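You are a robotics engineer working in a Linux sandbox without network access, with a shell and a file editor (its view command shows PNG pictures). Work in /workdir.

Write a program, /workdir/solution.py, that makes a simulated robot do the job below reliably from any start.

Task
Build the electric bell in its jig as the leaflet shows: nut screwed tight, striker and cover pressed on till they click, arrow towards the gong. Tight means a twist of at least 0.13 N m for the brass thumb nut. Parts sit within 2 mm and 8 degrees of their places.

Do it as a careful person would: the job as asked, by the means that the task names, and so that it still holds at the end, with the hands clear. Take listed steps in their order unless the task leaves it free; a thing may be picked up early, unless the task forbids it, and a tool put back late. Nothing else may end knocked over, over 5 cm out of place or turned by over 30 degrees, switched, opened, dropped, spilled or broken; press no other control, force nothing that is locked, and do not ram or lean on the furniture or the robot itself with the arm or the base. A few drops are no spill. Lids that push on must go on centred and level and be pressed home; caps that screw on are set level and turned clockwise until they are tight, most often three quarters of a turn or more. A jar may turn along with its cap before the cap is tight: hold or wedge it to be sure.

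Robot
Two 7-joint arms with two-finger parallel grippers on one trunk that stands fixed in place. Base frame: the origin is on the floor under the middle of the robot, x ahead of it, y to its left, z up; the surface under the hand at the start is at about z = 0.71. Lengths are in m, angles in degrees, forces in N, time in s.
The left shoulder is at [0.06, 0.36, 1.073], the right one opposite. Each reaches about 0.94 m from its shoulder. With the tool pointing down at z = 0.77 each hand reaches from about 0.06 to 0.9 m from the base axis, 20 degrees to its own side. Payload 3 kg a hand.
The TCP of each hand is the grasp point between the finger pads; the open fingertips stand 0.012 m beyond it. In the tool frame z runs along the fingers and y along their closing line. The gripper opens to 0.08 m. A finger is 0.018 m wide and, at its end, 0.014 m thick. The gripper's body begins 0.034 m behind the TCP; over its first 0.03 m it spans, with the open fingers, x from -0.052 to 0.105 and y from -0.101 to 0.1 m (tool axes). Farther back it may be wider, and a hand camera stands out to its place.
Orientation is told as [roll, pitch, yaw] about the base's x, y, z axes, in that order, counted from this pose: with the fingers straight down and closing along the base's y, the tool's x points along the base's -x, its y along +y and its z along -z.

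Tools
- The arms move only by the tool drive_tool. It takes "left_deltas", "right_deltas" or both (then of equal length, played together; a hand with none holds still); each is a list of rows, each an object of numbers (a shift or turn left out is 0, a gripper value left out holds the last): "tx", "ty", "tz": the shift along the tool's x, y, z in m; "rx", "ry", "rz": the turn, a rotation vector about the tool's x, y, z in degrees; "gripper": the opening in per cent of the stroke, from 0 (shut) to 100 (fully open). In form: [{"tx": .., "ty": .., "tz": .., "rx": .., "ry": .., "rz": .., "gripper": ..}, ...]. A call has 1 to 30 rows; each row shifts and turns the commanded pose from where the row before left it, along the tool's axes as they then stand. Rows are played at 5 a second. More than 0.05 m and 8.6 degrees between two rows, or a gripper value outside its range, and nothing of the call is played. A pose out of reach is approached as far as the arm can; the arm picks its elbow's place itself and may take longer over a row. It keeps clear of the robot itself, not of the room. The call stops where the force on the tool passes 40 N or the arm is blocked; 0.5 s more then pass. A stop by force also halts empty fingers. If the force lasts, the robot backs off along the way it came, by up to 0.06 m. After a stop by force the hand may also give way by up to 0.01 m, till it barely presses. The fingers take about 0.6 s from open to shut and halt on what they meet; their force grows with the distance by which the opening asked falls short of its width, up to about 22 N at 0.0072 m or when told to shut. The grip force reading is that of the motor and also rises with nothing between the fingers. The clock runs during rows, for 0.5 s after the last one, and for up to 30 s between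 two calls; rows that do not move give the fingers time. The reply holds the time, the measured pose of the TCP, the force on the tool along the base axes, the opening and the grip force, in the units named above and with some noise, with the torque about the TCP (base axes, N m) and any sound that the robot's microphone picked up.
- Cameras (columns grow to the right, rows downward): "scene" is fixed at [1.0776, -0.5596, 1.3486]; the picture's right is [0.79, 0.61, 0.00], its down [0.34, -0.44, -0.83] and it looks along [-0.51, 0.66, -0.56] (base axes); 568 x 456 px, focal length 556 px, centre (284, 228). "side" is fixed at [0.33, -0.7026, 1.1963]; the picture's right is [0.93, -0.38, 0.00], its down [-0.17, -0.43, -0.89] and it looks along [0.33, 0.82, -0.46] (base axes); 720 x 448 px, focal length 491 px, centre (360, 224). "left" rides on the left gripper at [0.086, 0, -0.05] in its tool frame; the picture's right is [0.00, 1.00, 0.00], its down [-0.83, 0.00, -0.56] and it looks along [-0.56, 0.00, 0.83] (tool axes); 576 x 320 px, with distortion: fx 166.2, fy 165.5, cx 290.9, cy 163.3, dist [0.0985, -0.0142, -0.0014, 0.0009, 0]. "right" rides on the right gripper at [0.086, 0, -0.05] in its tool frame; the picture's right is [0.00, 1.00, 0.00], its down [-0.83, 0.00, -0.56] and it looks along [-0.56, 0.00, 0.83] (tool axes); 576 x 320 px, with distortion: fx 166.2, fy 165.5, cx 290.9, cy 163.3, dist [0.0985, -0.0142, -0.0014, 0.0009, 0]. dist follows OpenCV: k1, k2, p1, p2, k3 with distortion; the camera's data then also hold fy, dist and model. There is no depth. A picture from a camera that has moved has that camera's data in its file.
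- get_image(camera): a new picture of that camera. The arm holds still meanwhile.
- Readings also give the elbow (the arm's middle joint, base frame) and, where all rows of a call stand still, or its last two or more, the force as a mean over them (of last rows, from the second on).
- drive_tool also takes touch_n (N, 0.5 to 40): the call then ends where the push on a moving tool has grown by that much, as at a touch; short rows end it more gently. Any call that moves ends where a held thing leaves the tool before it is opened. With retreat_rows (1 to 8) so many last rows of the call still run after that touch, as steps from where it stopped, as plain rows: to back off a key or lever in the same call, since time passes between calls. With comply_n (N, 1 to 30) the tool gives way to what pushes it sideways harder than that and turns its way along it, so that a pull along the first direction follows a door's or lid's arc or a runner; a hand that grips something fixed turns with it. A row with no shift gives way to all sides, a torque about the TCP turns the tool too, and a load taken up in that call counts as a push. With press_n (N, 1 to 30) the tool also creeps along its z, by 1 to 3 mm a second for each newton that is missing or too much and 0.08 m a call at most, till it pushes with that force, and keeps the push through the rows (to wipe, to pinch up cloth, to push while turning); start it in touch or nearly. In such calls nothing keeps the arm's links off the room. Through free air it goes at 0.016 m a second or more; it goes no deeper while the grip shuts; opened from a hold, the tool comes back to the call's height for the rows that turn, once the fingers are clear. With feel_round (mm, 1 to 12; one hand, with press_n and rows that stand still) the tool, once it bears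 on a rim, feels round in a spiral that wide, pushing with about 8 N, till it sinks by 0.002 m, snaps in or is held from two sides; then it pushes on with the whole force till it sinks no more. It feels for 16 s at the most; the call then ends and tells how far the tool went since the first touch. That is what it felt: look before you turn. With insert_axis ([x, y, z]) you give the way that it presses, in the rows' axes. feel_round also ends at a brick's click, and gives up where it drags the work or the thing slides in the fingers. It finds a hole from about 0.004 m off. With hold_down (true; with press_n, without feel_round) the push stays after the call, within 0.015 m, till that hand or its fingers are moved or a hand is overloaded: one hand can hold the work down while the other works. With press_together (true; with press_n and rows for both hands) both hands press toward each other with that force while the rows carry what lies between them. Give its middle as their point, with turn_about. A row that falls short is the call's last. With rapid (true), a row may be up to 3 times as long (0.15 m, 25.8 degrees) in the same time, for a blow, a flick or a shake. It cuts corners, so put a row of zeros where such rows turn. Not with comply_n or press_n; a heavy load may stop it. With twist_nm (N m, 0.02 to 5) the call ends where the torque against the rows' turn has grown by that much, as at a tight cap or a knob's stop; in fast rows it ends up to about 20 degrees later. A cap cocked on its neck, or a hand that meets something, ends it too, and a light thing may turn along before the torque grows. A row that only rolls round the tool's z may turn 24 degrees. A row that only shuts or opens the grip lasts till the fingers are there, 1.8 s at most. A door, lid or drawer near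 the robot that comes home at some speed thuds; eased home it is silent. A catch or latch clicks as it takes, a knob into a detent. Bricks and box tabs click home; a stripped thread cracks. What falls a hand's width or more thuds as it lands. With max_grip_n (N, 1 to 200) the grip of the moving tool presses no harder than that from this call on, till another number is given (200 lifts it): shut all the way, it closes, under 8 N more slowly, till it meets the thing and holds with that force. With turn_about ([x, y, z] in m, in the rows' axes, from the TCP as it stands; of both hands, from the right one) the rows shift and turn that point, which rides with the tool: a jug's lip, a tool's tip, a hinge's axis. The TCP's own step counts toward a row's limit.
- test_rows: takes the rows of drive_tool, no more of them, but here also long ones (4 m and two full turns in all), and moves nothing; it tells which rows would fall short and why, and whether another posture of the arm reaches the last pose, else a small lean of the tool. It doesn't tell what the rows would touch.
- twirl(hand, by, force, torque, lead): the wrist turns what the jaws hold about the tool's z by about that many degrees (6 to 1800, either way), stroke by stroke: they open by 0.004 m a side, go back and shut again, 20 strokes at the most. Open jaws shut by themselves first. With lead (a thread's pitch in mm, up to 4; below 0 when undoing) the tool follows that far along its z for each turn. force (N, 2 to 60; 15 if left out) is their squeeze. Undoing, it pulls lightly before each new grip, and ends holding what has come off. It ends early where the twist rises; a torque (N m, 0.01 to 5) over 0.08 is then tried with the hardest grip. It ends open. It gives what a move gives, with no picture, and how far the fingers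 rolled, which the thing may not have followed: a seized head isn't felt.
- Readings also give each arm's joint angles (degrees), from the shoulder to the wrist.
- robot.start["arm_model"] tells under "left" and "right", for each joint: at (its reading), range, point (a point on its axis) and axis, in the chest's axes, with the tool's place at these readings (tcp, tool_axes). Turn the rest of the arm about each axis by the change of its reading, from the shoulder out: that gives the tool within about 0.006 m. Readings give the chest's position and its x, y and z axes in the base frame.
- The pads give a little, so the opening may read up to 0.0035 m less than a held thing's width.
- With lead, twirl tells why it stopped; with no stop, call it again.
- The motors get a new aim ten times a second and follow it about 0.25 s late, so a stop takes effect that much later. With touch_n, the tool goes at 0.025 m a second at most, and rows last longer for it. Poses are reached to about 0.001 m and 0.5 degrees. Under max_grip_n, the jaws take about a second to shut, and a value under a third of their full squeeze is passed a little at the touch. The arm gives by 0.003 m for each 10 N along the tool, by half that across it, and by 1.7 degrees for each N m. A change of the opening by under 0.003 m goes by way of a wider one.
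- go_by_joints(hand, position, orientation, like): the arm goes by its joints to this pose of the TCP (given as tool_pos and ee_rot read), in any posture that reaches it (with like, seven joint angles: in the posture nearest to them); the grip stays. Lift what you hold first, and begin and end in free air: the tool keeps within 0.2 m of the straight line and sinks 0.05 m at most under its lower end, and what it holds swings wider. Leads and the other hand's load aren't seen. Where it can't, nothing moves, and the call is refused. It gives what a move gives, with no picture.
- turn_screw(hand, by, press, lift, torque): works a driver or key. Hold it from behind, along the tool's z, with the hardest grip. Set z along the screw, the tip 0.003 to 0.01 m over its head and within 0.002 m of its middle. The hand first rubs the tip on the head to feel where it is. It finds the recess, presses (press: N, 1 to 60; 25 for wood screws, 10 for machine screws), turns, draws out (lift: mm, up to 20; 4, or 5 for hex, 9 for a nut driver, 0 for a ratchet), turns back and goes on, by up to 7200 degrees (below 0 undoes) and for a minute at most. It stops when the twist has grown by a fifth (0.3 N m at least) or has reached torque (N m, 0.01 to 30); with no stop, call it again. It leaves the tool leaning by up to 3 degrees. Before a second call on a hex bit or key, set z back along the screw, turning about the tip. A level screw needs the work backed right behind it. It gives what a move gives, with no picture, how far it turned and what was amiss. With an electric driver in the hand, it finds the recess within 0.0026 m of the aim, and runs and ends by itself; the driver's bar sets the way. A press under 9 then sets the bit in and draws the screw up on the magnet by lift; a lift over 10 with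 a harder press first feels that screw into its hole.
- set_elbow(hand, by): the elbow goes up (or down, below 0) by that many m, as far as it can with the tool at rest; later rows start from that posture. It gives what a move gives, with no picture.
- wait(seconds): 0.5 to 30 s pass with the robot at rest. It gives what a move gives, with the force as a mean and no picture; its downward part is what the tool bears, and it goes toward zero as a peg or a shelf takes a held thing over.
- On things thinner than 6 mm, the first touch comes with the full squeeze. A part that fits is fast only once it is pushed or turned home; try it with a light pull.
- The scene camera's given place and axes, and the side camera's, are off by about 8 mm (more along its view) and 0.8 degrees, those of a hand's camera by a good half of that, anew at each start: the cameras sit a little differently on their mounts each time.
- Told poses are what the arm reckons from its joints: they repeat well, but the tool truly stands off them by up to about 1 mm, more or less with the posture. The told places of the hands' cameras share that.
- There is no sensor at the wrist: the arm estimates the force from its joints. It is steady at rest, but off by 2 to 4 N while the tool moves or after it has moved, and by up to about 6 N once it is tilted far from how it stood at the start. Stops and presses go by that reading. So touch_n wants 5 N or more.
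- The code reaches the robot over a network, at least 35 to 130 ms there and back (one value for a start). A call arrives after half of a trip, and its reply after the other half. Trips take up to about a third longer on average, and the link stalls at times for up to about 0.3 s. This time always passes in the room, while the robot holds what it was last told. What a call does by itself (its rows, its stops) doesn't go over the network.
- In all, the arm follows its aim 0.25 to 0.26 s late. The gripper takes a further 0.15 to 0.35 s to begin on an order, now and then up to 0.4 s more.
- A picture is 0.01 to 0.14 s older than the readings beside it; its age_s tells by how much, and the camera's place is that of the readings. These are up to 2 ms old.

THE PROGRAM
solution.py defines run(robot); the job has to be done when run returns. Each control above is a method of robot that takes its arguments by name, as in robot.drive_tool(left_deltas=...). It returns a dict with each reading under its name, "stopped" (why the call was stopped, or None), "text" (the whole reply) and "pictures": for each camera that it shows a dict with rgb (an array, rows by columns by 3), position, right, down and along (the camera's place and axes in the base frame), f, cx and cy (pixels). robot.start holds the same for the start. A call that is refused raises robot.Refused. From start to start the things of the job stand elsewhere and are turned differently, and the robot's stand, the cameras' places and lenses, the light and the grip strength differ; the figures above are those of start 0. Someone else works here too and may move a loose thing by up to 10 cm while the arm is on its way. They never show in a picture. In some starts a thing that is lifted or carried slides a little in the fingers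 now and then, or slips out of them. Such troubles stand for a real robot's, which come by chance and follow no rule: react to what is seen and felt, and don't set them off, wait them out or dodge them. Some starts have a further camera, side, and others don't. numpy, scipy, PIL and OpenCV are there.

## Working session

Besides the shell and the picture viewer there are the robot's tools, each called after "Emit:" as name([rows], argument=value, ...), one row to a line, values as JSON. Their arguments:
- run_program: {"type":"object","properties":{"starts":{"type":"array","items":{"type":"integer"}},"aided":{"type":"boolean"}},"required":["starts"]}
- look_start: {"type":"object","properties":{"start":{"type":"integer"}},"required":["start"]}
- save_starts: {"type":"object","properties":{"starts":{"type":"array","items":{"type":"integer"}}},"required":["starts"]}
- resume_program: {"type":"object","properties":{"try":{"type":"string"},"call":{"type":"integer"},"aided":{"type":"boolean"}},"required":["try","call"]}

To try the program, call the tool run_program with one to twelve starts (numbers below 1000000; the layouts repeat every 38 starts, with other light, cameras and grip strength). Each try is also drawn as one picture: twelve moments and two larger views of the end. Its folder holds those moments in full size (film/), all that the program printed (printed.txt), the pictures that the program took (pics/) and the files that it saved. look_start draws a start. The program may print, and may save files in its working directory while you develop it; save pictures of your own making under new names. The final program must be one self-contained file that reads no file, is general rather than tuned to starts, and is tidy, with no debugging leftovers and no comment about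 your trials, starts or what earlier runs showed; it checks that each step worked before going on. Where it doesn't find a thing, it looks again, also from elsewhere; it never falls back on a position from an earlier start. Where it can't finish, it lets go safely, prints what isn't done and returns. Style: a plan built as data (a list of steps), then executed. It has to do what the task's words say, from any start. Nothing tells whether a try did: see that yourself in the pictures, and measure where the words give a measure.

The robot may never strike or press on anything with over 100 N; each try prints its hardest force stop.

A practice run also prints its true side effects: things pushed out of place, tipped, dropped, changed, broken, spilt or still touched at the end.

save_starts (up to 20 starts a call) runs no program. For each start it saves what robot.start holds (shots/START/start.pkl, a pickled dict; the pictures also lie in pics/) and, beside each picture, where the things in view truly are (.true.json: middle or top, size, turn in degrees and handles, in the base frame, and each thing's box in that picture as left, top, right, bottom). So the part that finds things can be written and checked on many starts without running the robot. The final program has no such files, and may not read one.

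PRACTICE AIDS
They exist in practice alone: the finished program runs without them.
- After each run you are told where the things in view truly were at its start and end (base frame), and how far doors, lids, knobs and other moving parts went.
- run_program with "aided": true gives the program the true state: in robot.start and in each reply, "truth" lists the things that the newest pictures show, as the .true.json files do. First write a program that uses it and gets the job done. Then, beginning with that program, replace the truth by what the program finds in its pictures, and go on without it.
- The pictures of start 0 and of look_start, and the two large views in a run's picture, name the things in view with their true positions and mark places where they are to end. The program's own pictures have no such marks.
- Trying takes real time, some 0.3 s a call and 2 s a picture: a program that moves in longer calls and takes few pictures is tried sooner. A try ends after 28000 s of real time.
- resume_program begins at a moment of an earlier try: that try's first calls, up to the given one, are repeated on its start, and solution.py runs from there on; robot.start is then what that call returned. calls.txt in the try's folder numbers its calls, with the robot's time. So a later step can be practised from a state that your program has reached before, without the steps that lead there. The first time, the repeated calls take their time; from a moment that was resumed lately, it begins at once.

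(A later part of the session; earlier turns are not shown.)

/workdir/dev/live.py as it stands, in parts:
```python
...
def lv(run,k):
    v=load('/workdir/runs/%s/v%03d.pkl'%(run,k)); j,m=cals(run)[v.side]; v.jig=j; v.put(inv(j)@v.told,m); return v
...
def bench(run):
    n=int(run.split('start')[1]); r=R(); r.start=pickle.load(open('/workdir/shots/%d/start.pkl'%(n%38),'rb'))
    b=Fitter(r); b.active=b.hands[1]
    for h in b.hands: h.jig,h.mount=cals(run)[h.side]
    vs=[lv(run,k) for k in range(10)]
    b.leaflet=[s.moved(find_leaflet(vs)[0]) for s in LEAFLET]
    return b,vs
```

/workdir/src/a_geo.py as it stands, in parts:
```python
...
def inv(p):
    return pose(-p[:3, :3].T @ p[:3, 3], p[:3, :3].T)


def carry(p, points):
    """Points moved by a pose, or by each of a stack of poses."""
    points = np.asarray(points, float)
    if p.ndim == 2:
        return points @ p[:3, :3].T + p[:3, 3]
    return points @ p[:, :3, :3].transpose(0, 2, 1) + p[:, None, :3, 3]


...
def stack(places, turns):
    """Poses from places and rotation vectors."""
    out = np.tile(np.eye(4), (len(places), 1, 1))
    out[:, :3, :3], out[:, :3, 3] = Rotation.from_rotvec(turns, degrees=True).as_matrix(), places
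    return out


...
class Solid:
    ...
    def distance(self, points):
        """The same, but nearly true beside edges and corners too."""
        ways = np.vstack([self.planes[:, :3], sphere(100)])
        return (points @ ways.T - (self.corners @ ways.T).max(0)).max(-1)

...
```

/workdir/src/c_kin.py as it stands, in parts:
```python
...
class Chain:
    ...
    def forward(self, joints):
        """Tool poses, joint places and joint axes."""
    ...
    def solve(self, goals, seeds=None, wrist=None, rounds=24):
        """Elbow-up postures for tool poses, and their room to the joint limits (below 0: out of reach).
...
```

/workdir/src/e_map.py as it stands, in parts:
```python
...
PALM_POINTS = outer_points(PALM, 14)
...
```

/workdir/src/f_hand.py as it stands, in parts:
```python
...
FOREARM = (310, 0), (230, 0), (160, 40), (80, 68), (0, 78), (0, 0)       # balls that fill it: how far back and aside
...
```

```bash
cd /workdir/dev && cat > t41.py <<'E'
from live import *
def posture(h,T,j3):
    j=h.chain.solve(h.jig@T[None])[0]
    for k in range(60):
        j[0,2]+=np.clip(j3[2]-j[0,2],-5,5); j[0,0]+=np.clip(j3[0]-j[0,0],-5,5)
        j,_=h.chain.solve(h.jig@T[None],j,rounds=4)
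    return j
def balls(h,joints):
    _, points, axes = h.chain.forward(joints); axes = axes * h.chain.sense
    b = [points[:, 4] - back * axes[:, 4] + aside * axes[:, 5] for back, aside in FOREARM]
    b += [points[:, 6] - back * axes[:, 6] for back in (90, 130)]
    return carry(inv(h.jig), np.stack(b, 1))[0],carry(inv(h.jig),points[0])
for run,k,side,j3 in (('015_start17',29,1,(2,55,18)),('015_start4',25,0,(63,65,-39)),('015_start18',17,1,(-100,-26,126))):
    b,vs=bench(run); h=b.hands[side]; T=lv(run,k).tool
    print(run, 'leaflet corners x max',b.leaflet[1].corners[:,0].max(), b.leaflet[1].corners[[4,5,6,7]].round())
    for j in (h.chain.solve(h.jig@T[None])[0],posture(h,T,j3)):
        B,P=balls(h,j); print(j.round(), np.min([s.distance(B) for s in b.leaflet[1:]],0).round()-52, 'palm',np.min([s.distance(carry(T,PALM_POINTS)) for s in b.leaflet[1:]]).round(), 'elbow',P[3].round())
    print(B.round().tolist())
E
python3 t41.py
```

```text
015_start17 leaflet corners x max -269.2512943251455 [[-269.  -89.  -10.]
 [-269.  -86.  -11.]
 [-272.   53.  252.]
 [-272.   56.  250.]]
[[  15.   53.    1.   82.   26.   75. -148.]] [236. 159. 112.  81.  83.   9.  72.  76.] palm 24.0 elbow [-308. -234.  472.]
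[[   2.   55.   18.   83.   12.   72. -141.]] [223. 149.  98.  66.  70.  -1.  72.  76.] palm 24.0 elbow [-352. -224.  466.]
[[-329.0, -115.0, 470.0], [-303.0, -64.0, 415.0], [-244.0, -21.0, 382.0], [-192.0, 29.0, 337.0], [-157.0, 79.0, 285.0], [-228.0, 83.0, 255.0], [-202.0, 148.0, 199.0], [-214.0, 170.0, 231.0]]
015_start4 leaflet corners x max -280.5024121522084 [[-281.  -97.  -12.]
 [-281.  -94.  -13.]
 [-286.   44.  250.]
 [-286.   47.  248.]]
[[36. 56.  0. 78. 14. 88. 15.]] [316. 242. 162.  82.  23.  94. 102. 109.] palm 39.0 elbow [  53. -175.  454.]
[[ 63.  65. -39.  76.  44.  99.  -1.]] [271. 201. 120.  37.  -3.  71. 102. 109.] palm 39.0 elbow [ -23. -237.  421.]
[[-103.0, -160.0, 425.0], [-118.0, -97.0, 379.0], [-171.0, -51.0, 338.0], [-214.0, 5.0, 291.0], [-239.0, 66.0, 244.0], [-164.0, 85.0, 245.0], [-176.0, 134.0, 171.0], [-183.0, 161.0, 199.0]]
015_start18 leaflet corners x max -269.86463232081735 [[-270. -111.  -11.]
 [-270. -108.  -12.]
 [-271.   30.  251.]
 [-271.   33.  249.]]
[[ 20.  12. -12. 152. -46.  13. 103.]] [351. 274. 228. 183. 127.  80.  64.  91.] palm 18.0 elbow [-252. -284.  640.]
[[ -78.   81.   81.  148. -104.   85.  119.]] [186. 154. 155. 143. 118.  62.  64.  91.] palm 18.0 elbow [-576. -280.  388.]
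[[-537.0, -178.0, 368.0], [-464.0, -151.0, 351.0], [-388.0, -165.0, 327.0], [-306.0, -164.0, 304.0], [-230.0, -146.0, 285.0], [-253.0, -73.0, 301.0], [-174.0, -42.0, 273.0], [-166.0, -48.0, 312.0]]
```

```bash
cd /workdir; wc -l src/*.py; ls dev; ls
```

```text
   221 src/a_geo.py
    74 src/b_kit.py
    70 src/c_kin.py
   185 src/d_view.py
    70 src/e_map.py
   218 src/f_hand.py
   281 src/g_find.py
   280 src/h_grip.py
   200 src/i_bench.py
   356 src/j_job.py
  1955 total
boot.py
both.sh
build.sh
cal21.pkl
camvar.py
col.pkl
data.py
ed.py
f_base.py
f_coil.py
f_rest.py
forces.py
gt.pkl
leaf.py
lg.sh
lib.py
live.py
mkgt.py
mont.py
old
pfit.py
rec.py
t10.py
t11.py
t12.py
t13.py
t14.py
t15.py
t16.py
t17.py
t18.py
t19.py
t20.py
t21.py
t22.py
t23.py
t24.py
t25.py
t26.py
t27.py
t28.py
t29.py
t30.py
t31.py
t32.py
t33.py
t34.py
t35.py
t36.py
t37.py
t38.py
t39.py
t40.py
t41.py
t5.py
t6.py
t7.py
t8.py
t9.py
truth.py
wrap.py
x3.py
x4.py
x5.py
x6.py
xlib.py
dev
pics
runs
shots
solution.py
src
start0
tab.py
tab.txt
```

```bash
cd /workdir; cat src/a_geo.py src/b_kit.py src/c_kin.py
```

```text
from collections import namedtuple
from functools import lru_cache

import cv2
import numpy as np
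from scipy.spatial import ConvexHull
from scipy.spatial.transform import Rotation

EX, EY, EZ = np.eye(3)


# ---------------------------------------------------------------- poses (4 x 4 matrices, mm and degrees)

def pose(at=(0, 0, 0), turn=(0, 0, 0)):
    """A pose from a place and either a rotation vector or a rotation matrix."""
    turn = np.asarray(turn, float)
    out = np.eye(4)
    out[:3, :3] = turn if turn.ndim == 2 else cv2.Rodrigues(np.radians(turn))[0]
    out[:3, 3] = at
    return out


def spin(degrees):
    return pose(turn=(0, 0, degrees))


def inv(p):
    return pose(-p[:3, :3].T @ p[:3, 3], p[:3, :3].T)


def carry(p, points):
    """Points moved by a pose, or by each of a stack of poses."""
    points = np.asarray(points, float)
    if p.ndim == 2:
        return points @ p[:3, :3].T + p[:3, 3]
    return points @ p[:, :3, :3].transpose(0, 2, 1) + p[:, None, :3, 3]


def shifted(p, by):
    return pose(by) @ p


def nudged(p, step, about):
    """A pose after a small shift and turn (six numbers) about a point."""
    return pose(about + step[:3], step[3:]) @ shifted(p, -about)


def rotvec(p):
    return Rotation.from_matrix(p[:3, :3]).as_rotvec(degrees=True)


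def norm(v):
    return np.linalg.norm(v, axis=-1)


def unit(v):
    v = np.asarray(v, float)
    return v / np.maximum(norm(v), 1e-9)[..., None]


def angle(a, b):
    return np.degrees(np.arccos(np.clip(unit(a) @ unit(b), -1, 1)))


def apart(a, b):
    """Distance and angle between two poses."""
    return norm(a[:3, 3] - b[:3, 3]), norm(rotvec(inv(a) @ b))


def sphere(count):
    """Directions spread evenly all round."""
    k = np.arange(count) + 0.5
    z, turn = 1 - 2 * k / count, np.pi * (1 + 5 ** 0.5) * k
    return np.c_[np.sqrt(1 - z * z) * np.cos(turn), np.sqrt(1 - z * z) * np.sin(turn), z]


def stack(places, turns):
    """Poses from places and rotation vectors."""
    out = np.tile(np.eye(4), (len(places), 1, 1))
    out[:, :3, :3], out[:, :3, 3] = Rotation.from_rotvec(turns, degrees=True).as_matrix(), places
    return out


def swing(a, b):
    """The least turn that takes direction a to direction b."""
    axis = np.cross(a, b)
    if norm(axis) < 1e-6:
        axis = np.cross(a, [0.6, 0.8, 0.01])
    return pose(turn=unit(axis) * angle(a, b))


# ---------------------------------------------------------------- shapes made of convex solids

STANDS_OUT = {'print': 1, 'plate': 1, 'hole': -1, 'pad': -1}      # always lighter, or darker, than their surround


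class Solid:
    """The convex hull of some corners, of one material."""

    def __init__(self, material, corners):
        self.material = material
        self.corners = np.asarray(corners, float)
        self.hull = ConvexHull(self.corners)
        self.planes = np.unique(self.hull.equations.round(5), axis=0)
        self.middle = self.corners.mean(0)
        self.radius = norm(self.corners - self.middle).max()

    def moved(self, p):
        return Solid(self.material, carry(p, self.corners))

    def gap(self, points):
        """How far the points lie outside (a lower bound), below 0 inside."""
        return (points @ self.planes[:, :3].T + self.planes[:, 3]).max(-1)

    def distance(self, points):
        """The same, but nearly true beside edges and corners too."""
        ways = np.vstack([self.planes[:, :3], sphere(100)])
        return (points @ ways.T - (self.corners @ ways.T).max(0)).max(-1)

    def blocks(self, points, eye):
        """Which of the points this solid hides from the eye."""
        here = points @ self.planes[:, :3].T + self.planes[:, 3] + 0.02
        there = self.planes[:, :3] @ eye + self.planes[:, 3] + 0.02
        with np.errstate(divide='ignore', invalid='ignore'):
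            cross = here / (here - there)
        enter = np.where(here > 0, np.where(there < 0, cross, 2), 0).max(1)
        leave = np.where((there > 0) & (here <= 0), cross, 1).min(1)
        return enter < leave

    def reach(self, eye, rays):
        """How many lengths of each ray it is from the eye to this solid; infinite where the ray misses it."""
        out, to = np.full(len(rays), np.inf, np.float32), self.middle - eye
        near = np.flatnonzero(to @ to - (rays @ to.astype(np.float32)) ** 2 < self.radius ** 2)
        rates = self.planes[:, :3].astype(np.float32) @ rays[near].T + np.float32(1e-9)
        cross = -(self.planes[:, :3] @ eye + self.planes[:, 3]).astype(np.float32)[:, None] / rates
        enter, leave = np.where(rates < 0, cross, 0).max(0), np.where(rates > 0, cross, np.inf).min(0)
        out[near] = np.where((0 < enter) & (enter < leave), enter, np.inf)
        return out


def box(material, xs, ys, zs):
    return Solid(material, [(x, y, z) for x in xs for y in ys for z in zs])


def lathe(material, profile, at=(0, 0), sides=24):
    """A round solid about a vertical axis, from (radius, height) pairs."""
    turns = np.arange(sides) * 2 * np.pi / sides
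    return Solid(material, [(at[0] + r * np.cos(t), at[1] + r * np.sin(t), z) for r, z in profile for t in turns])


def prism(material, outline, zs):
    return Solid(material, [(x, y, z) for x, y in outline for z in zs])


def mirrored(solid):
    """A solid and its mirror image in y."""
    return [solid, Solid(solid.material, solid.corners * (1, -1, 1))]


def skin(solids, spacing):
    """Points spread evenly over the outside of some solids, with their normals and materials."""
    chance = np.random.default_rng(0)
    points, normals, materials = [], [], []
    for solid in solids:
        faces = solid.corners[solid.hull.simplices]
        areas = norm(np.cross(faces[:, 1] - faces[:, 0], faces[:, 2] - faces[:, 0])) / 2
        count = max(4, round(areas.sum() / spacing ** 2))
        picks = np.searchsorted(np.cumsum(areas), (np.arange(count) + 0.5) / count * areas.sum())
        points.append((faces[picks] * chance.dirichlet((1, 1, 1), count)[:, :, None]).sum(1))
        normals.append(solid.hull.equations[picks, :3])
        materials += [solid.material] * count
    points, normals = np.vstack(points), np.vstack(normals)
    outside = np.min([s.gap(points + 0.01 * normals) for s in solids], 0) > 0
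    return points[outside], normals[outside], np.array(materials)[outside]


def hidden(solids, points, eye):
    out = np.zeros(len(points), bool)
    rays = unit(points - eye)
    for solid in solids:
        to = solid.middle - eye
        near = ~out & (to @ to - (rays @ to) ** 2 < solid.radius ** 2)
        if near.any():
            out[near] = solid.blocks(points[near], eye)
    return out


class Shape:
    """Solids, with points spread along their edges."""

    def __init__(self, solids, spacing=1.2):
        self.solids = solids
        rows = []
        for solid in solids:
            hull = solid.hull
            thick = -solid.gap(solid.middle) > 0.1
            for face, others in enumerate(hull.neighbors):
                for k, other in enumerate(others):
                    first, second = hull.equations[[face, other], :3]
                    if other < face or first @ second > 0.9999:
                        continue
                    a, b = solid.corners[np.delete(hull.simplices[face], k)]
                    count = max(1, round(norm(b - a) / spacing))
                    rest = np.r_[(b - a) / count, first, second, thick and first @ second < 0.78,
                                 STANDS_OUT.get(solid.material, 0)]
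                    rows += [np.r_[a + (b - a) * (i + 0.5) / count, rest] for i in range(count)]
        rows = np.array(rows)
        rows = rows[np.min([s.gap(rows[:, :3]) for s in solids], 0) > -0.02]
        self.points, self.steps, self.first, self.second = np.split(rows[:, :12], 4, axis=1)
        self.sharp, self.sign = rows[:, 12] > 0, rows[:, 13]
        self.corners = np.vstack([s.corners for s in solids])
        self.middle = (self.corners.min(0) + self.corners.max(0)) / 2
        self.radius = norm(self.corners - self.middle).max()

    def edges(self, eye):
        """Numbers of the edge points that show from an eye, and which of these are outline rather than crease."""
        to = eye - self.points
        a, b = (to * self.first).sum(1) > 0, (to * self.second).sum(1) > 0
        ids = np.flatnonzero((a != b) | (a & b & self.sharp))
        ids = ids[~hidden(self.solids, self.points[ids], eye)]
        return ids, (a != b)[ids]
# ---------------------------------------------------------------- the kit, the bench and the hand
# The jig's frame has its origin under the middle of the bell's base, on top of the board;
# x runs towards the gong, y away from the robot. A part's frame lies parallel to it once the part is built in.

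BENCH_Z = -15
STUD_X, YOKE_X, PILLAR_X, COVER_X = 36, -29.3, -56.3, -39.3
TIP = 11.85


def rounded(a, b, r):
    return [(i * (a - r + r * np.cos(t)), j * (b - r + r * np.sin(t)))
            for i in (1, -1) for j in (1, -1) for t in np.radians([0, 22.5, 45, 67.5, 90])]


def dot(material, radius, z, at=(0, 0)):
    return lathe(material, [(radius, z), (radius, z + (0.06 if z else -0.06))], at, 16)


def rim(material, outer, inner, zs):
    """A rectangular frame, as four mitred bars."""
    (a, b), (c, d) = outer, inner
    return (mirrored(prism(material, [(-a, b), (a, b), (c, d), (-c, d)], zs))
            + [prism(material, [(s * a, -b), (s * a, b), (s * c, d), (s * c, -d)], zs) for s in (1, -1)])


BENCH = [box('wood', (-700, 480), (-135, 700), (BENCH_Z - 30, BENCH_Z))]
BOARD = [box('board', (-250, 250), (-100, 100), (BENCH_Z, 0))]
FITTINGS = (rim('white', (83.8, 48.8), (76.7, 41.6), (0, 6.6))
            + [box('white', (-45, 45), (-95, -81), (0, 0.1)), box('white', (-209, -193), (-1.3, 41.9), (0, 12.7))]
            + [lathe('steel', [(3, 0), (3, 2), (1.5, 4)], at, 8) for at in ((-203, -52), (-136, -52), (224, -52), (224, 45))])
PILLAR = [box('black', (PILLAR_X - 5.7, PILLAR_X + 5.7), (-15.7, 15.7), (8, 38))]
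BASE = ([box('black', (-75, 75), (-40, 40), (0, 8)),
         lathe('steel', [(3.7, 8), (3.7, 26)], (STUD_X, 0), 12), lathe('steel', [(2.5, 26), (2.5, 37.5)], (STUD_X, 0), 12)]
        + PILLAR + mirrored(lathe('steel', [(1.8, 38), (1.8, 44.5)], (PILLAR_X, 9), 12))
        + mirrored(lathe('brass', [(3.5, 8), (3.5, 11)], (66.2, 31.1), 12))
        + mirrored(box('black', (YOKE_X - 8.4, YOKE_X + 8.4), (10, 25.5), (8, 14))))
FURNITURE = [box('card', (-97, 97), (-120, 120), (0, 142)).moved(pose((-383, 268, BENCH_Z), (0, 0, 4))),
             box('machine', (-270, 300), (250, 700), (BENCH_Z, 80)),
             box('machine', (-340, 300), (335, 700), (BENCH_Z, 245)),
             box('machine', (-700, -300), (345, 700), (BENCH_Z, 480)),
             box('machine', (-340, 300), (520, 700), (BENCH_Z, 480))]
LEAFLET = [box('plate', (-210, 210), (-96, 96.5), (0, 1.7)),
           Solid('card', [(x, y, z) for x in (-210, 210) for y, z in ((-96, 3), (-93, 2), (46, 265), (49, 263))]),
           Solid('card', [(x, y, z) for x in (-127, 127) for y, z in ((-92, 2), (95, 2), (15, 200))])]
LANDMARKS = Shape(rim('print', (83.8, 48.8), (76.9, 41.55), (6.5, 6.6)) + [box('board', (-250, 250), (-100, 100), (-0.1, 0))], 3)

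YOKE = ([box('steel', (-5.8, 5.8), (-22.85, 22.85), (0, 7.8))]
        + mirrored(Solid('iron', [(i * r, 15 + j * r, z) for i in (1, -1) for j in (1, -1)
                                  for r, z in ((3.5, 7.8), (3.5, 27), (2.3, 29))])))
FLANGE = [(i * x, j * y) for i in (1, -1) for j in (1, -1) for x, y in ((12.4, 2), (12.1, 6), (9.8, 9.8), (5.9, 11.9))]
COIL = [prism('flange', FLANGE, (0, 1)), prism('flange', FLANGE, (18, 19)), lathe('copper', [(9.3, 1), (9.3, 18)]),
        box('label', (-12, 12), (-5.6, 5.6), (19, 19.04)),
        box('hole', (-3.65, 3.65), (-3.65, 3.65), (19.04, 19.1)), box('hole', (-3.65, 3.65), (-3.65, 3.65), (-0.06, 0))]
SPACER = [lathe('white', [(8.9, 0), (8.9, 18)]), dot('bore', 4.2, 0), dot('bore', 4.2, 18)]
GONG = [lathe('mirror', [(28.9, 0), (28.9, 5), (27.4, 12.7)], sides=36),
        lathe('chrome', [(27.3, 12.7), (25.3, 14.4), (17, 15.9), (10, 16.7), (5, 17)], sides=36), dot('hole', 4, 17)]
NUT = [lathe('brass', [(10, 0), (10, 11.3), (7.6, 13.8)]), dot('hole', 3.1, 0)]
STRIKER = ([box('brass', (-5.9, 5.9), (-15.9, 15.9), (0, 11.6)), box('steel', (5.9, 15.4), (-7, 7), (1.9, 2.3)),
            box('steel', (15.4, 39.2), (-21, 21), (2, 3.4)), box('steel', (39.2, 71), (-0.6, 0.6), (2.6, 3.8)),
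            lathe('brass', [(3.2 * np.cos(t), 3.2 * np.sin(t) - 7.6) for t in np.radians([-72, -36, 0, 36, 72])], (70.9, 0), 12)]
           + mirrored(dot('hole', 2.35, 11.6, (0, 9))) + mirrored(dot('hole', 2.35, 0, (0, 9))))
COVER = [box('red', (-28.9, 28.9), (-34.5, 34.5), (0, 46.9)), box('print', (-21.1, 5.2), (-6.7, 6.7), (46.9, 46.96)),
         prism('print', [(11.9, 8.5), (11.9, -8.5), (24.5, 0)], (46.9, 46.96)), box('slot', (28.9, 28.96), (-3.6, 3.6), (0, 36.8))]
TAPE = [prism('tape', [(r * np.cos(t), r * np.sin(t)) for r in (38, 46) for t in np.radians([a, a + 15])], (0, 8))
        for a in range(0, 360, 15)]

PALM = [Solid('hand', [(i * x, j * y, z) for i in (1, -1) for j in (1, -1)
                       for x, y, z in ((15, 92, -34), (20, 101, -45), (24, 101, -110), (32, 30, -75), (32, 30, -110))]),
        box('hand', (-52, -30), (-16, 16), (-84, -41)),
        Solid('hand', [(x, y, z) for y in (-17, 17) for x, z in ((86, -41), (109, -64), (87, -86), (65, -58), (28, -95))]),
        lathe('hand', [(46, -95), (46, -160)], sides=12), box('hand', (-34, 34), (-97, 97), (-148, -105))]
FINGER = [box('hand', (-9, 9), (0, 14.5), (-6.5, TIP)),
          Solid('hand', [(i * x, y, z) for i in (1, -1) for x, y, z in ((9, 9, -6.5), (9, 17, -6.5), (11, 10, -34), (11, 27, -34))])]
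PADS = Shape(mirrored(box('pad', (-9.4, 9.4), (40.4, 49.1), (-5.8, 8.5))))
# ---------------------------------------------------------------- arm kinematics

DOWN = pose(turn=(0, 180, 0))


def tool_pose(reading, side):
    turn = Rotation.from_euler('xyz', reading[side + '_ee_rot'], degrees=True).as_matrix()
    return pose(1000 * np.array(reading[side + '_tool_pos']), turn) @ DOWN


class Chain:
    """One arm's joints, for whole stacks of postures at once."""

    def __init__(self, start, side):
        model = start['arm_model'][side]
        chest = pose(1000 * np.array(start['chest position']), np.array(start['chest axes']).T)
        self.zero = np.array(model['at'])
        self.low, self.high = np.array(model['range']).T
        self.points = carry(chest, 1000 * np.array(model['point']))
        self.axes = unit(np.array(model['axis']) @ chest[:3, :3].T)
        self.tool = tool_pose(start, side)
        self.sense = np.sign(self.axes[6] @ self.tool[:3, 2])          # the arms are mirror images

    def forward(self, joints):
        """Tool poses, joint places and joint axes."""
        count = len(joints)
        turn, shift = np.tile(np.eye(3), (count, 1, 1)), np.zeros((count, 3))
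        points, axes = [], []
        for point, axis, change in zip(self.points, self.axes, (joints - self.zero).T):
            points.append(turn @ point + shift)
            axes.append(turn @ axis)
            turn = turn @ Rotation.from_rotvec(change[:, None] * axis, degrees=True).as_matrix()
            shift = points[-1] - turn @ point
        frames = np.tile(np.eye(4), (count, 1, 1))
        frames[:, :3, :3], frames[:, :3, 3] = turn, shift
        return frames @ self.tool, np.stack(points, 1), np.stack(axes, 1)

    def solve(self, goals, seeds=None, wrist=None, rounds=24):
        """Elbow-up postures for tool poses, and their room to the joint limits (below 0: out of reach).

        They are sought from some seeds, or else with the last joint within half a turn of a given angle."""
        if seeds is None:
            ahead = goals[:, :3, 3] - 150 * goals[:, :3, 2] - self.points[0]
            joints = np.tile([0., 25, 0, 110, 0, 45, 0], (len(goals), 1))
            joints[:, 0] = np.degrees(np.arctan2(ahead[:, 1], ahead[:, 0])) * self.sense
            tools, _, axes = self.forward(joints)
            twist = Rotation.from_matrix(goals[:, :3, :3] @ tools[:, :3, :3].transpose(0, 2, 1)).as_quat()
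            roll = 2 * np.degrees(np.arctan2((twist[:, :3] * axes[:, 6]).sum(1), twist[:, 3]))
            middle = (self.low[6] + self.high[6]) / 2 if wrist is None else wrist
            joints[:, 6] = (roll - middle + 180) % 360 - 180 + middle
        else:
            joints = np.array(seeds, float)
        for turn in range(rounds):
            tools, points, axes = self.forward(joints)
            twist = Rotation.from_matrix(goals[:, :3, :3] @ tools[:, :3, :3].transpose(0, 2, 1)).as_rotvec()
            miss = np.c_[(goals - tools)[:, :3, 3] / 300, twist]
            rates = np.concatenate([np.cross(axes, tools[:, None, :3, 3] - points) / 300, axes], 2)
            wish = np.zeros_like(joints)
            if turn < rounds - 5:
                wish[:, 2] = -0.3 * joints[:, 2]
                wish += np.maximum(self.low + 25 - joints, 0) - np.maximum(joints - self.high + 25, 0)
            wish = np.radians(wish)[:, :, None]
            square = rates.transpose(0, 2, 1) @ rates + 1e-3 * np.eye(6)
            step = wish + rates @ np.linalg.solve(square, miss[:, :, None] - rates.transpose(0, 2, 1) @ wish)
            step = np.degrees(step[:, :, 0])
            joints = joints + step / np.maximum(1, np.abs(step).max(1, keepdims=True) / 20)
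            joints = np.clip(joints, self.low, self.high)
        room = np.minimum(joints - self.low, self.high - joints)
        room[:, 3] = np.minimum(joints[:, 3] - 30, room[:, 3])
        return joints, np.where(norm(miss) < 0.005, room.min(1), -1)
```

```bash
cd /workdir; cat src/d_view.py src/e_map.py
```

```text
# ---------------------------------------------------------------- pictures, and fitting shapes to their edges

FINE = 64                                              # slopes of brightness are kept in such fractions of a level


def sample(image, pixels, method=cv2.INTER_LINEAR):
    pixels = pixels.astype(np.float32)
    return cv2.remap(image, pixels[..., 0], pixels[..., 1], method, borderMode=cv2.BORDER_REPLICATE)


def camera_pose(picture):
    axes = Rotation.from_matrix(np.c_[picture['right'], picture['down'], picture['along']])
    return pose(1000 * np.array(picture['position']), axes.as_matrix())


class View:
    """A hand camera's picture; 'told' is the tool's pose in the robot's frame."""

    def __init__(self, picture, told, opening):
        self.rgb, self.told, self.opening = picture['rgb'], told, opening
        self.size = np.array(self.rgb.shape[1::-1])
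        self.focal = np.array([picture['f'], picture.get('fy', picture['f'])])
        self.centre = np.array([picture['cx'], picture['cy']]) - 0.25
        self.lens = np.array(picture.get('dist', np.zeros(5)), float)
        smooth = cv2.GaussianBlur(self.rgb.astype(np.float32), (0, 0), 0.6)
        self.slopes = [cv2.Sobel(smooth, cv2.CV_32F, 1 - k, k, scale=FINE / 8).round().astype(np.int16) for k in (0, 1)]
        self.hand = [PALM[0].moved(pose((0, 0, -11)))] + [s for f in FINGER for s in mirrored(f.moved(pose((0, opening / 2, 0))))]
        self.put(np.eye(4), inv(told) @ camera_pose(picture))

    def put(self, tool, mount):
        """Say where the tool was in the frame that things are fitted in, and the camera on the tool."""
        self.tool, self.mount = tool, mount
        self.eye, self.back = (tool @ mount)[:3, 3], inv(tool @ mount)

    def project(self, points):
        return np.stack(self.pixels(*np.moveaxis(points @ self.back[:3, :3].T + self.back[:3, 3], -1, 0)), -1)

    def pixels(self, x, y, depth):
        """Columns and rows of points given in the camera's frame."""
        depth = np.maximum(depth, 1)
        x, y = x / depth, y / depth
        square = np.minimum(x * x + y * y, 5)
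        k1, k2, p1, p2, fx, fy, cx, cy = np.r_[self.lens[:4], self.focal, self.centre].tolist()
        bend = 1 + square * (k1 + square * k2) + 2 * p1 * y + 2 * p2 * x
        return (x * bend + p2 * square) * fx + cx, (y * bend + p1 * square) * fy + cy

    def rays(self):
        """The direction that each pixel looks in."""
        wanted = np.mgrid[:self.size[1], :self.size[0]].reshape(2, -1)[::-1].astype(np.float32)
        flat = np.zeros_like(wanted)
        for _ in range(7):
            flat += (wanted - self.pixels(*flat, np.float32(1))) * np.float32(0.8 / self.focal[0])
        return unit(np.c_[flat.T, np.ones(flat.shape[1])] @ self.back[:3, :3]).astype(np.float32)

    def shows(self, points, others=()):
        """Which points are in the picture and behind neither the hand nor other solids."""
        pixels, to_tool = self.project(points), inv(self.tool)
        ok = (pixels > 3).all(1) & (pixels < self.size - 4).all(1) & (carry(self.back, points)[:, 2] > 15)
        ok[ok] = ~hidden(self.hand, carry(to_tool, points[ok]), self.mount[:3, 3])
        ok[ok] = ~hidden(others, points[ok], self.eye)
        return ok

    def match(self, points, steps, outward, reach):
        """Look across model edges for the picture's edges.

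        'outward' points to the darker side where that is known, else it is 0. Gives each edge's
        offset in pixels, how that changes as the point moves, its contrast and its length."""
        pixels = self.project(points)
        rates = np.stack([self.project(points + 0.01 * axis) - pixels for axis in np.eye(3)], 2) / 0.01
        along = (rates @ steps[:, :, None])[:, :, 0]
        across = unit(along[:, ::-1] * (-1, 1))
        pull = (across[:, None] @ rates)[:, 0]
        darker = np.sign((pull * outward).sum(1))[:, None]
        offsets = np.arange(-reach - 0.5, reach + 0.6, 0.5)
        probes = pixels[:, None] + offsets[:, None] * across[:, None]
        slope = sum(sample(self.slopes[k], probes, cv2.INTER_CUBIC) * across[:, k, None, None] for k in (0, 1)) / FINE
        strength = np.where(darker == 0, norm(slope) / 3 ** 0.5, np.maximum(-darker * slope.mean(2), 0))
        inner = strength[:, 1:-1]
        peaks = inner * (inner >= strength[:, :-2]) * (inner > strength[:, 2:])
        best, rows = (peaks * np.exp(-0.8 * (offsets[1:-1] / reach) ** 2)).argmax(1), np.arange(len(points))
        before, top, after = (strength[rows, best + k] for k in range(3))
        fine = np.clip(0.5 * (before - after) / np.minimum(before - 2 * top + after, -1e-6), -1, 1)
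        return -(offsets[best + 1] + 0.5 * fine), pull, peaks[rows, best], norm(along)


def edge_terms(view, shape, at, reach, about, others=(), keep=None):
    """Normal equations for moving a shape onto its edges in one view, and the edge length found and expected."""
    ids, outline = shape.edges(carry(inv(at), view.eye))
    points = carry(at, shape.points[ids])
    ok = view.shows(points, others) if keep is None else keep[ids]
    if ok.sum() < 3:
        return np.zeros((6, 6)), np.zeros(6), 0, 0
    ids, outline, points = ids[ok], outline[ok], points[ok]
    outward = (shape.first[ids] + shape.second[ids]) * (shape.sign[ids] * outline)[:, None]
    offset, pull, contrast, length = view.match(points, shape.steps[ids] @ at[:3, :3].T, outward @ at[:3, :3].T, reach)
    trust = np.clip((contrast - 0.8) / 6, 0, 1) / (1 + (offset / max(reach / 3, 0.45)) ** 2)
    weight = trust * np.minimum(length, 2) / 0.8
    rows = np.c_[pull, np.radians(np.cross(points - about, pull))]
    return rows.T @ (rows * weight[:, None]), rows.T @ (weight * offset), trust @ length, length.sum()


def refine(shape, at, views, reaches, doubt, others=(), home=None, axes=np.eye(3)):
    """Fit a shape's pose to its edges, doubting the home pose by so much along and about some axes.

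    Gives the pose and the share of its edges that were found."""
    start, axes = at if home is None else home, np.kron(np.eye(2), axes)
    prior = axes @ np.diag(1 / np.square(doubt)) @ axes.T
    for reach in reaches:
        about = carry(at, shape.middle)
        square, slope, found, expected = (sum(t) for t in zip(*(edge_terms(v, shape, at, reach, about, others) for v in views)))
        moved = np.r_[about - carry(start, shape.middle), rotvec(at @ inv(start))]
        at = nudged(at, -np.linalg.solve(square + prior + np.diag([0.3] * 3 + [0.03] * 3), slope + prior @ moved), about)
    return at, found / max(expected, 20)


def twist_in(frame, about):
    """Matrix that turns a small shift and turn about a frame's origin, in its axes, into one about a point outside."""
    turn, lever = frame[:3, :3], np.radians(about - frame[:3, 3])
    return np.block([[turn, np.cross(turn.T, lever).T], [np.zeros((3, 3)), turn]])


def find_pads(views, mount):
    """Where the camera sits on the tool, roughly, from the dark pads of the open fingers."""
    view = views[0]
    view.put(np.eye(4), mount)
    ids, outline = PADS.edges(view.eye)
    ids = ids[outline & PAD_EDGES[ids]]
    points = PADS.points[ids]
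    outward = view.project(points + 0.1 * (PADS.first[ids] + PADS.second[ids])) - view.project(points)
    along = unit(view.project(points + 0.1 * PADS.steps[ids]) - view.project(points))
    outward = unit(outward - along * (outward * along).sum(1, keepdims=True))
    shifts = np.mgrid[-13.5:14:0.9, -13.5:14:0.9, -13.5:14:0.9].reshape(3, -1).T
    slopes = np.stack([np.median([v.slopes[k].mean(2, np.float32) for v in views], 0) / FINE for k in (0, 1)], 2)
    rises = [np.clip((sample(slopes, view.project(points - some[:, None])) * outward).sum(2), -5, 5).sum(1)
             for some in np.array_split(shifts, 30)]
    return shifted(mount, shifts[np.concatenate(rises).argmax()])


PAD_EDGES = (np.abs(PADS.points[:, 1]) > 42) | (PADS.points[:, 2] < -2)
PLAY = np.diag([0.3 ** 2] * 3 + [0.06 ** 2] * 3)       # how far a told pose may be off, mm and degrees squared


def calibrate(views, jig, mount, reaches, pads=1.0):
    """Fit the jig's pose in one arm's told frame, and its camera's pose on the tool, to the jig's edges and the pads."""
    first = mount
    for reach in reaches:
        square = np.diag([1e-3] * 3 + [30, 30, 1e-2] + [1e-2] * 3 + [2] * 3)
        slope = square @ np.r_[0, 0, 0, rotvec(jig @ spin(90)) @ jig[:3, :3] * (1, 1, 0), (inv(first) @ mount)[:3, 3], rotvec(inv(first) @ mount)]
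        found = expected = 0
        for view in views:
            view.put(np.eye(4), mount)
            terms = edge_terms(view, PADS, np.eye(4), min(reach, 2), view.eye, keep=PAD_EDGES)
            rows = np.c_[np.zeros((6, 6)), -twist_in(mount, view.eye)]
            square += rows.T @ terms[0] @ rows * pads / len(views)
            slope += rows.T @ terms[1] * pads / len(views)
            view.put(inv(jig) @ view.told, mount)
            terms = edge_terms(view, LANDMARKS, np.eye(4), reach, view.eye, PILLAR)
            slack = np.linalg.inv(np.eye(6) + terms[0] @ PLAY)
            rows = np.c_[twist_in(np.eye(4), view.eye), -twist_in(view.tool @ mount, view.eye)]
            square += rows.T @ slack @ terms[0] @ rows
            slope += rows.T @ slack @ terms[1]
            found, expected = found + terms[2], expected + terms[3]
        step = -np.linalg.solve(square, slope)
        jig, mount = jig @ pose(step[:3], step[3:6]), mount @ pose(step[6:9], step[9:])
    for view in views:
        view.put(inv(jig) @ view.told, mount)
    return jig, mount, found / max(expected, 1)


def find_jig(view):
    """The jig's rough pose in the robot's frame, by its white frame round the black base, and how well that matches."""
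    view.put(view.told, view.mount)
    x, y = np.meshgrid(np.arange(200., 900, 2), np.arange(-450., 400, 2))
    grey = np.sqrt(sample(view.rgb, view.project(np.stack([x, y, np.full_like(x, 732)], -1))).astype(np.float32).min(2))
    u, v = np.meshgrid(np.arange(-110., 111, 2), np.arange(-110., 111, 2))
    best = 0, None
    for turn in range(-120, -59, 3):
        local = np.abs(carry(spin(-turn), np.stack([u, v, 0 * u], -1)))
        outside = np.maximum(local[..., 0] - 80, local[..., 1] - 45)
        pattern = np.select([outside < -4, outside < 4, outside < 14], [-0.25, 1, -0.2], 0).astype(np.float32)
        scores = cv2.matchTemplate(grey, cv2.GaussianBlur(pattern, (0, 0), 1), cv2.TM_CCOEFF_NORMED)
        _, score, _, (column, row) = cv2.minMaxLoc(scores)
        if score > best[0]:
            best = score, pose((x[0, column + 55], y[row + 55, 0], 725), (0, 0, turn))
    return best
# ---------------------------------------------------------------- what stands where, for keeping clear

MAP_LOW, MAP_SIZE = np.array([-750, -450]), np.array([1500, 1150])


def stamp(heights, solids):
    """Raise a height map (one cell a millimetre) to the tops of some solids."""
    for solid in solids:
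        low = np.clip(np.floor(solid.corners[:, :2].min(0) - MAP_LOW), 0, MAP_SIZE - 1).astype(int)
        high = np.clip(np.ceil(solid.corners[:, :2].max(0) - MAP_LOW), 0, MAP_SIZE - 1).astype(int) + 1
        x, y = np.ogrid[low[0]:high[0], low[1]:high[1]]
        top, bottom = np.inf, -np.inf
        for a, b, c, d in solid.planes:
            level = -(a * (x + MAP_LOW[0]) + b * (y + MAP_LOW[1]) + d) / (c if abs(c) > 1e-6 else 1e-6)
            top, bottom = (np.minimum(top, level), bottom) if c > -1e-6 else (top, np.maximum(bottom, level))
        patch = heights[low[0]:high[0], low[1]:high[1]]
        patch[:] = np.where(top >= bottom, np.maximum(patch, top), patch)
    return heights


def height(heights, points):
    cells = np.clip(np.rint(points[..., :2] - MAP_LOW).astype(int), 0, MAP_SIZE - 1)
    return heights[cells[..., 0], cells[..., 1]]


def outer_points(solids, spacing):
    shape = Shape(solids, spacing)
    return np.vstack([shape.corners, shape.points, skin(solids, spacing)[0]])


GROUND = stamp(np.full(MAP_SIZE, BENCH_Z, np.float32), BOARD + FITTINGS + BASE)
ROOM = stamp(GROUND.copy(), FURNITURE)
PALM_POINTS = outer_points(PALM, 14)
FINGER_POINTS = np.vstack([outer_points(FINGER[:1], 3.5), outer_points(FINGER[1:], 6)])
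PALM_CORNERS, FINGER_CORNERS = (np.vstack([s.corners for s in solids]) for solids in (PALM, FINGER))
TIP_POINTS = np.array([(x, y, TIP) for x in np.linspace(-9, 9, 5) for y in np.linspace(0, 14.5, 4)])


class Clutter:
    """The room with some loose things in it, and the tool poses at which a grip has gone wrong."""

    def __init__(self, solids, overhangs, shunned):
        self.heights, self.overhangs, self.shunned = stamp(ROOM.copy(), solids), overhangs, shunned
        self.grown = {}

    def room(self, points, margin):
        """The least height of some points over whatever lies within a margin of them."""
        if margin not in self.grown:
            form = cv2.MORPH_ELLIPSE if margin < 12 else cv2.MORPH_RECT
            self.grown[margin] = cv2.dilate(self.heights, cv2.getStructuringElement(form, (2 * margin + 1,) * 2)).astype(np.float16)
        room = points[..., 2] - height(self.grown[margin], points)
        for solid in self.overhangs:
            near = points[..., 0] < solid.corners[:, 0].max() + margin + 12
            room[near] = np.minimum(room[near], 10 * (solid.gap(points[near]) - margin))
        return room.min(-1)

    def ball_room(self, centres, radius):
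        """How far each row of balls keeps from everything."""
        under = centres[:, :, None] + radius * unit([(0, 0, -1), (1, 0, -1), (0, 1, -1), (-1, 0, -1), (0, -1, -1)])
        sides = [solid.distance(centres).min(1) - radius for solid in FURNITURE + self.overhangs]
        return np.min([self.room(under.reshape(len(centres), -1, 3), 8), *sides], 0)

    def finger_room(self, tools, opening, margin, points=FINGER_POINTS):
        side = tools[:, None, :3, 1] * np.reshape(opening, (-1, 1, 1)) / 2
        return np.minimum(*(self.room(carry(tools, points * (1, sign, 1)) + sign * side, margin) for sign in (1, -1)))

    def hand_room(self, tools, opening, margin, load=None):
        """The least height of the hand, and of the points it carries, over things near it, for each tool pose."""
        room = np.minimum(self.finger_room(tools, opening, margin), self.room(carry(tools, PALM_POINTS), margin + 6) - 1)
        return room if load is None else np.minimum(room, self.room(carry(tools, load), margin))
```

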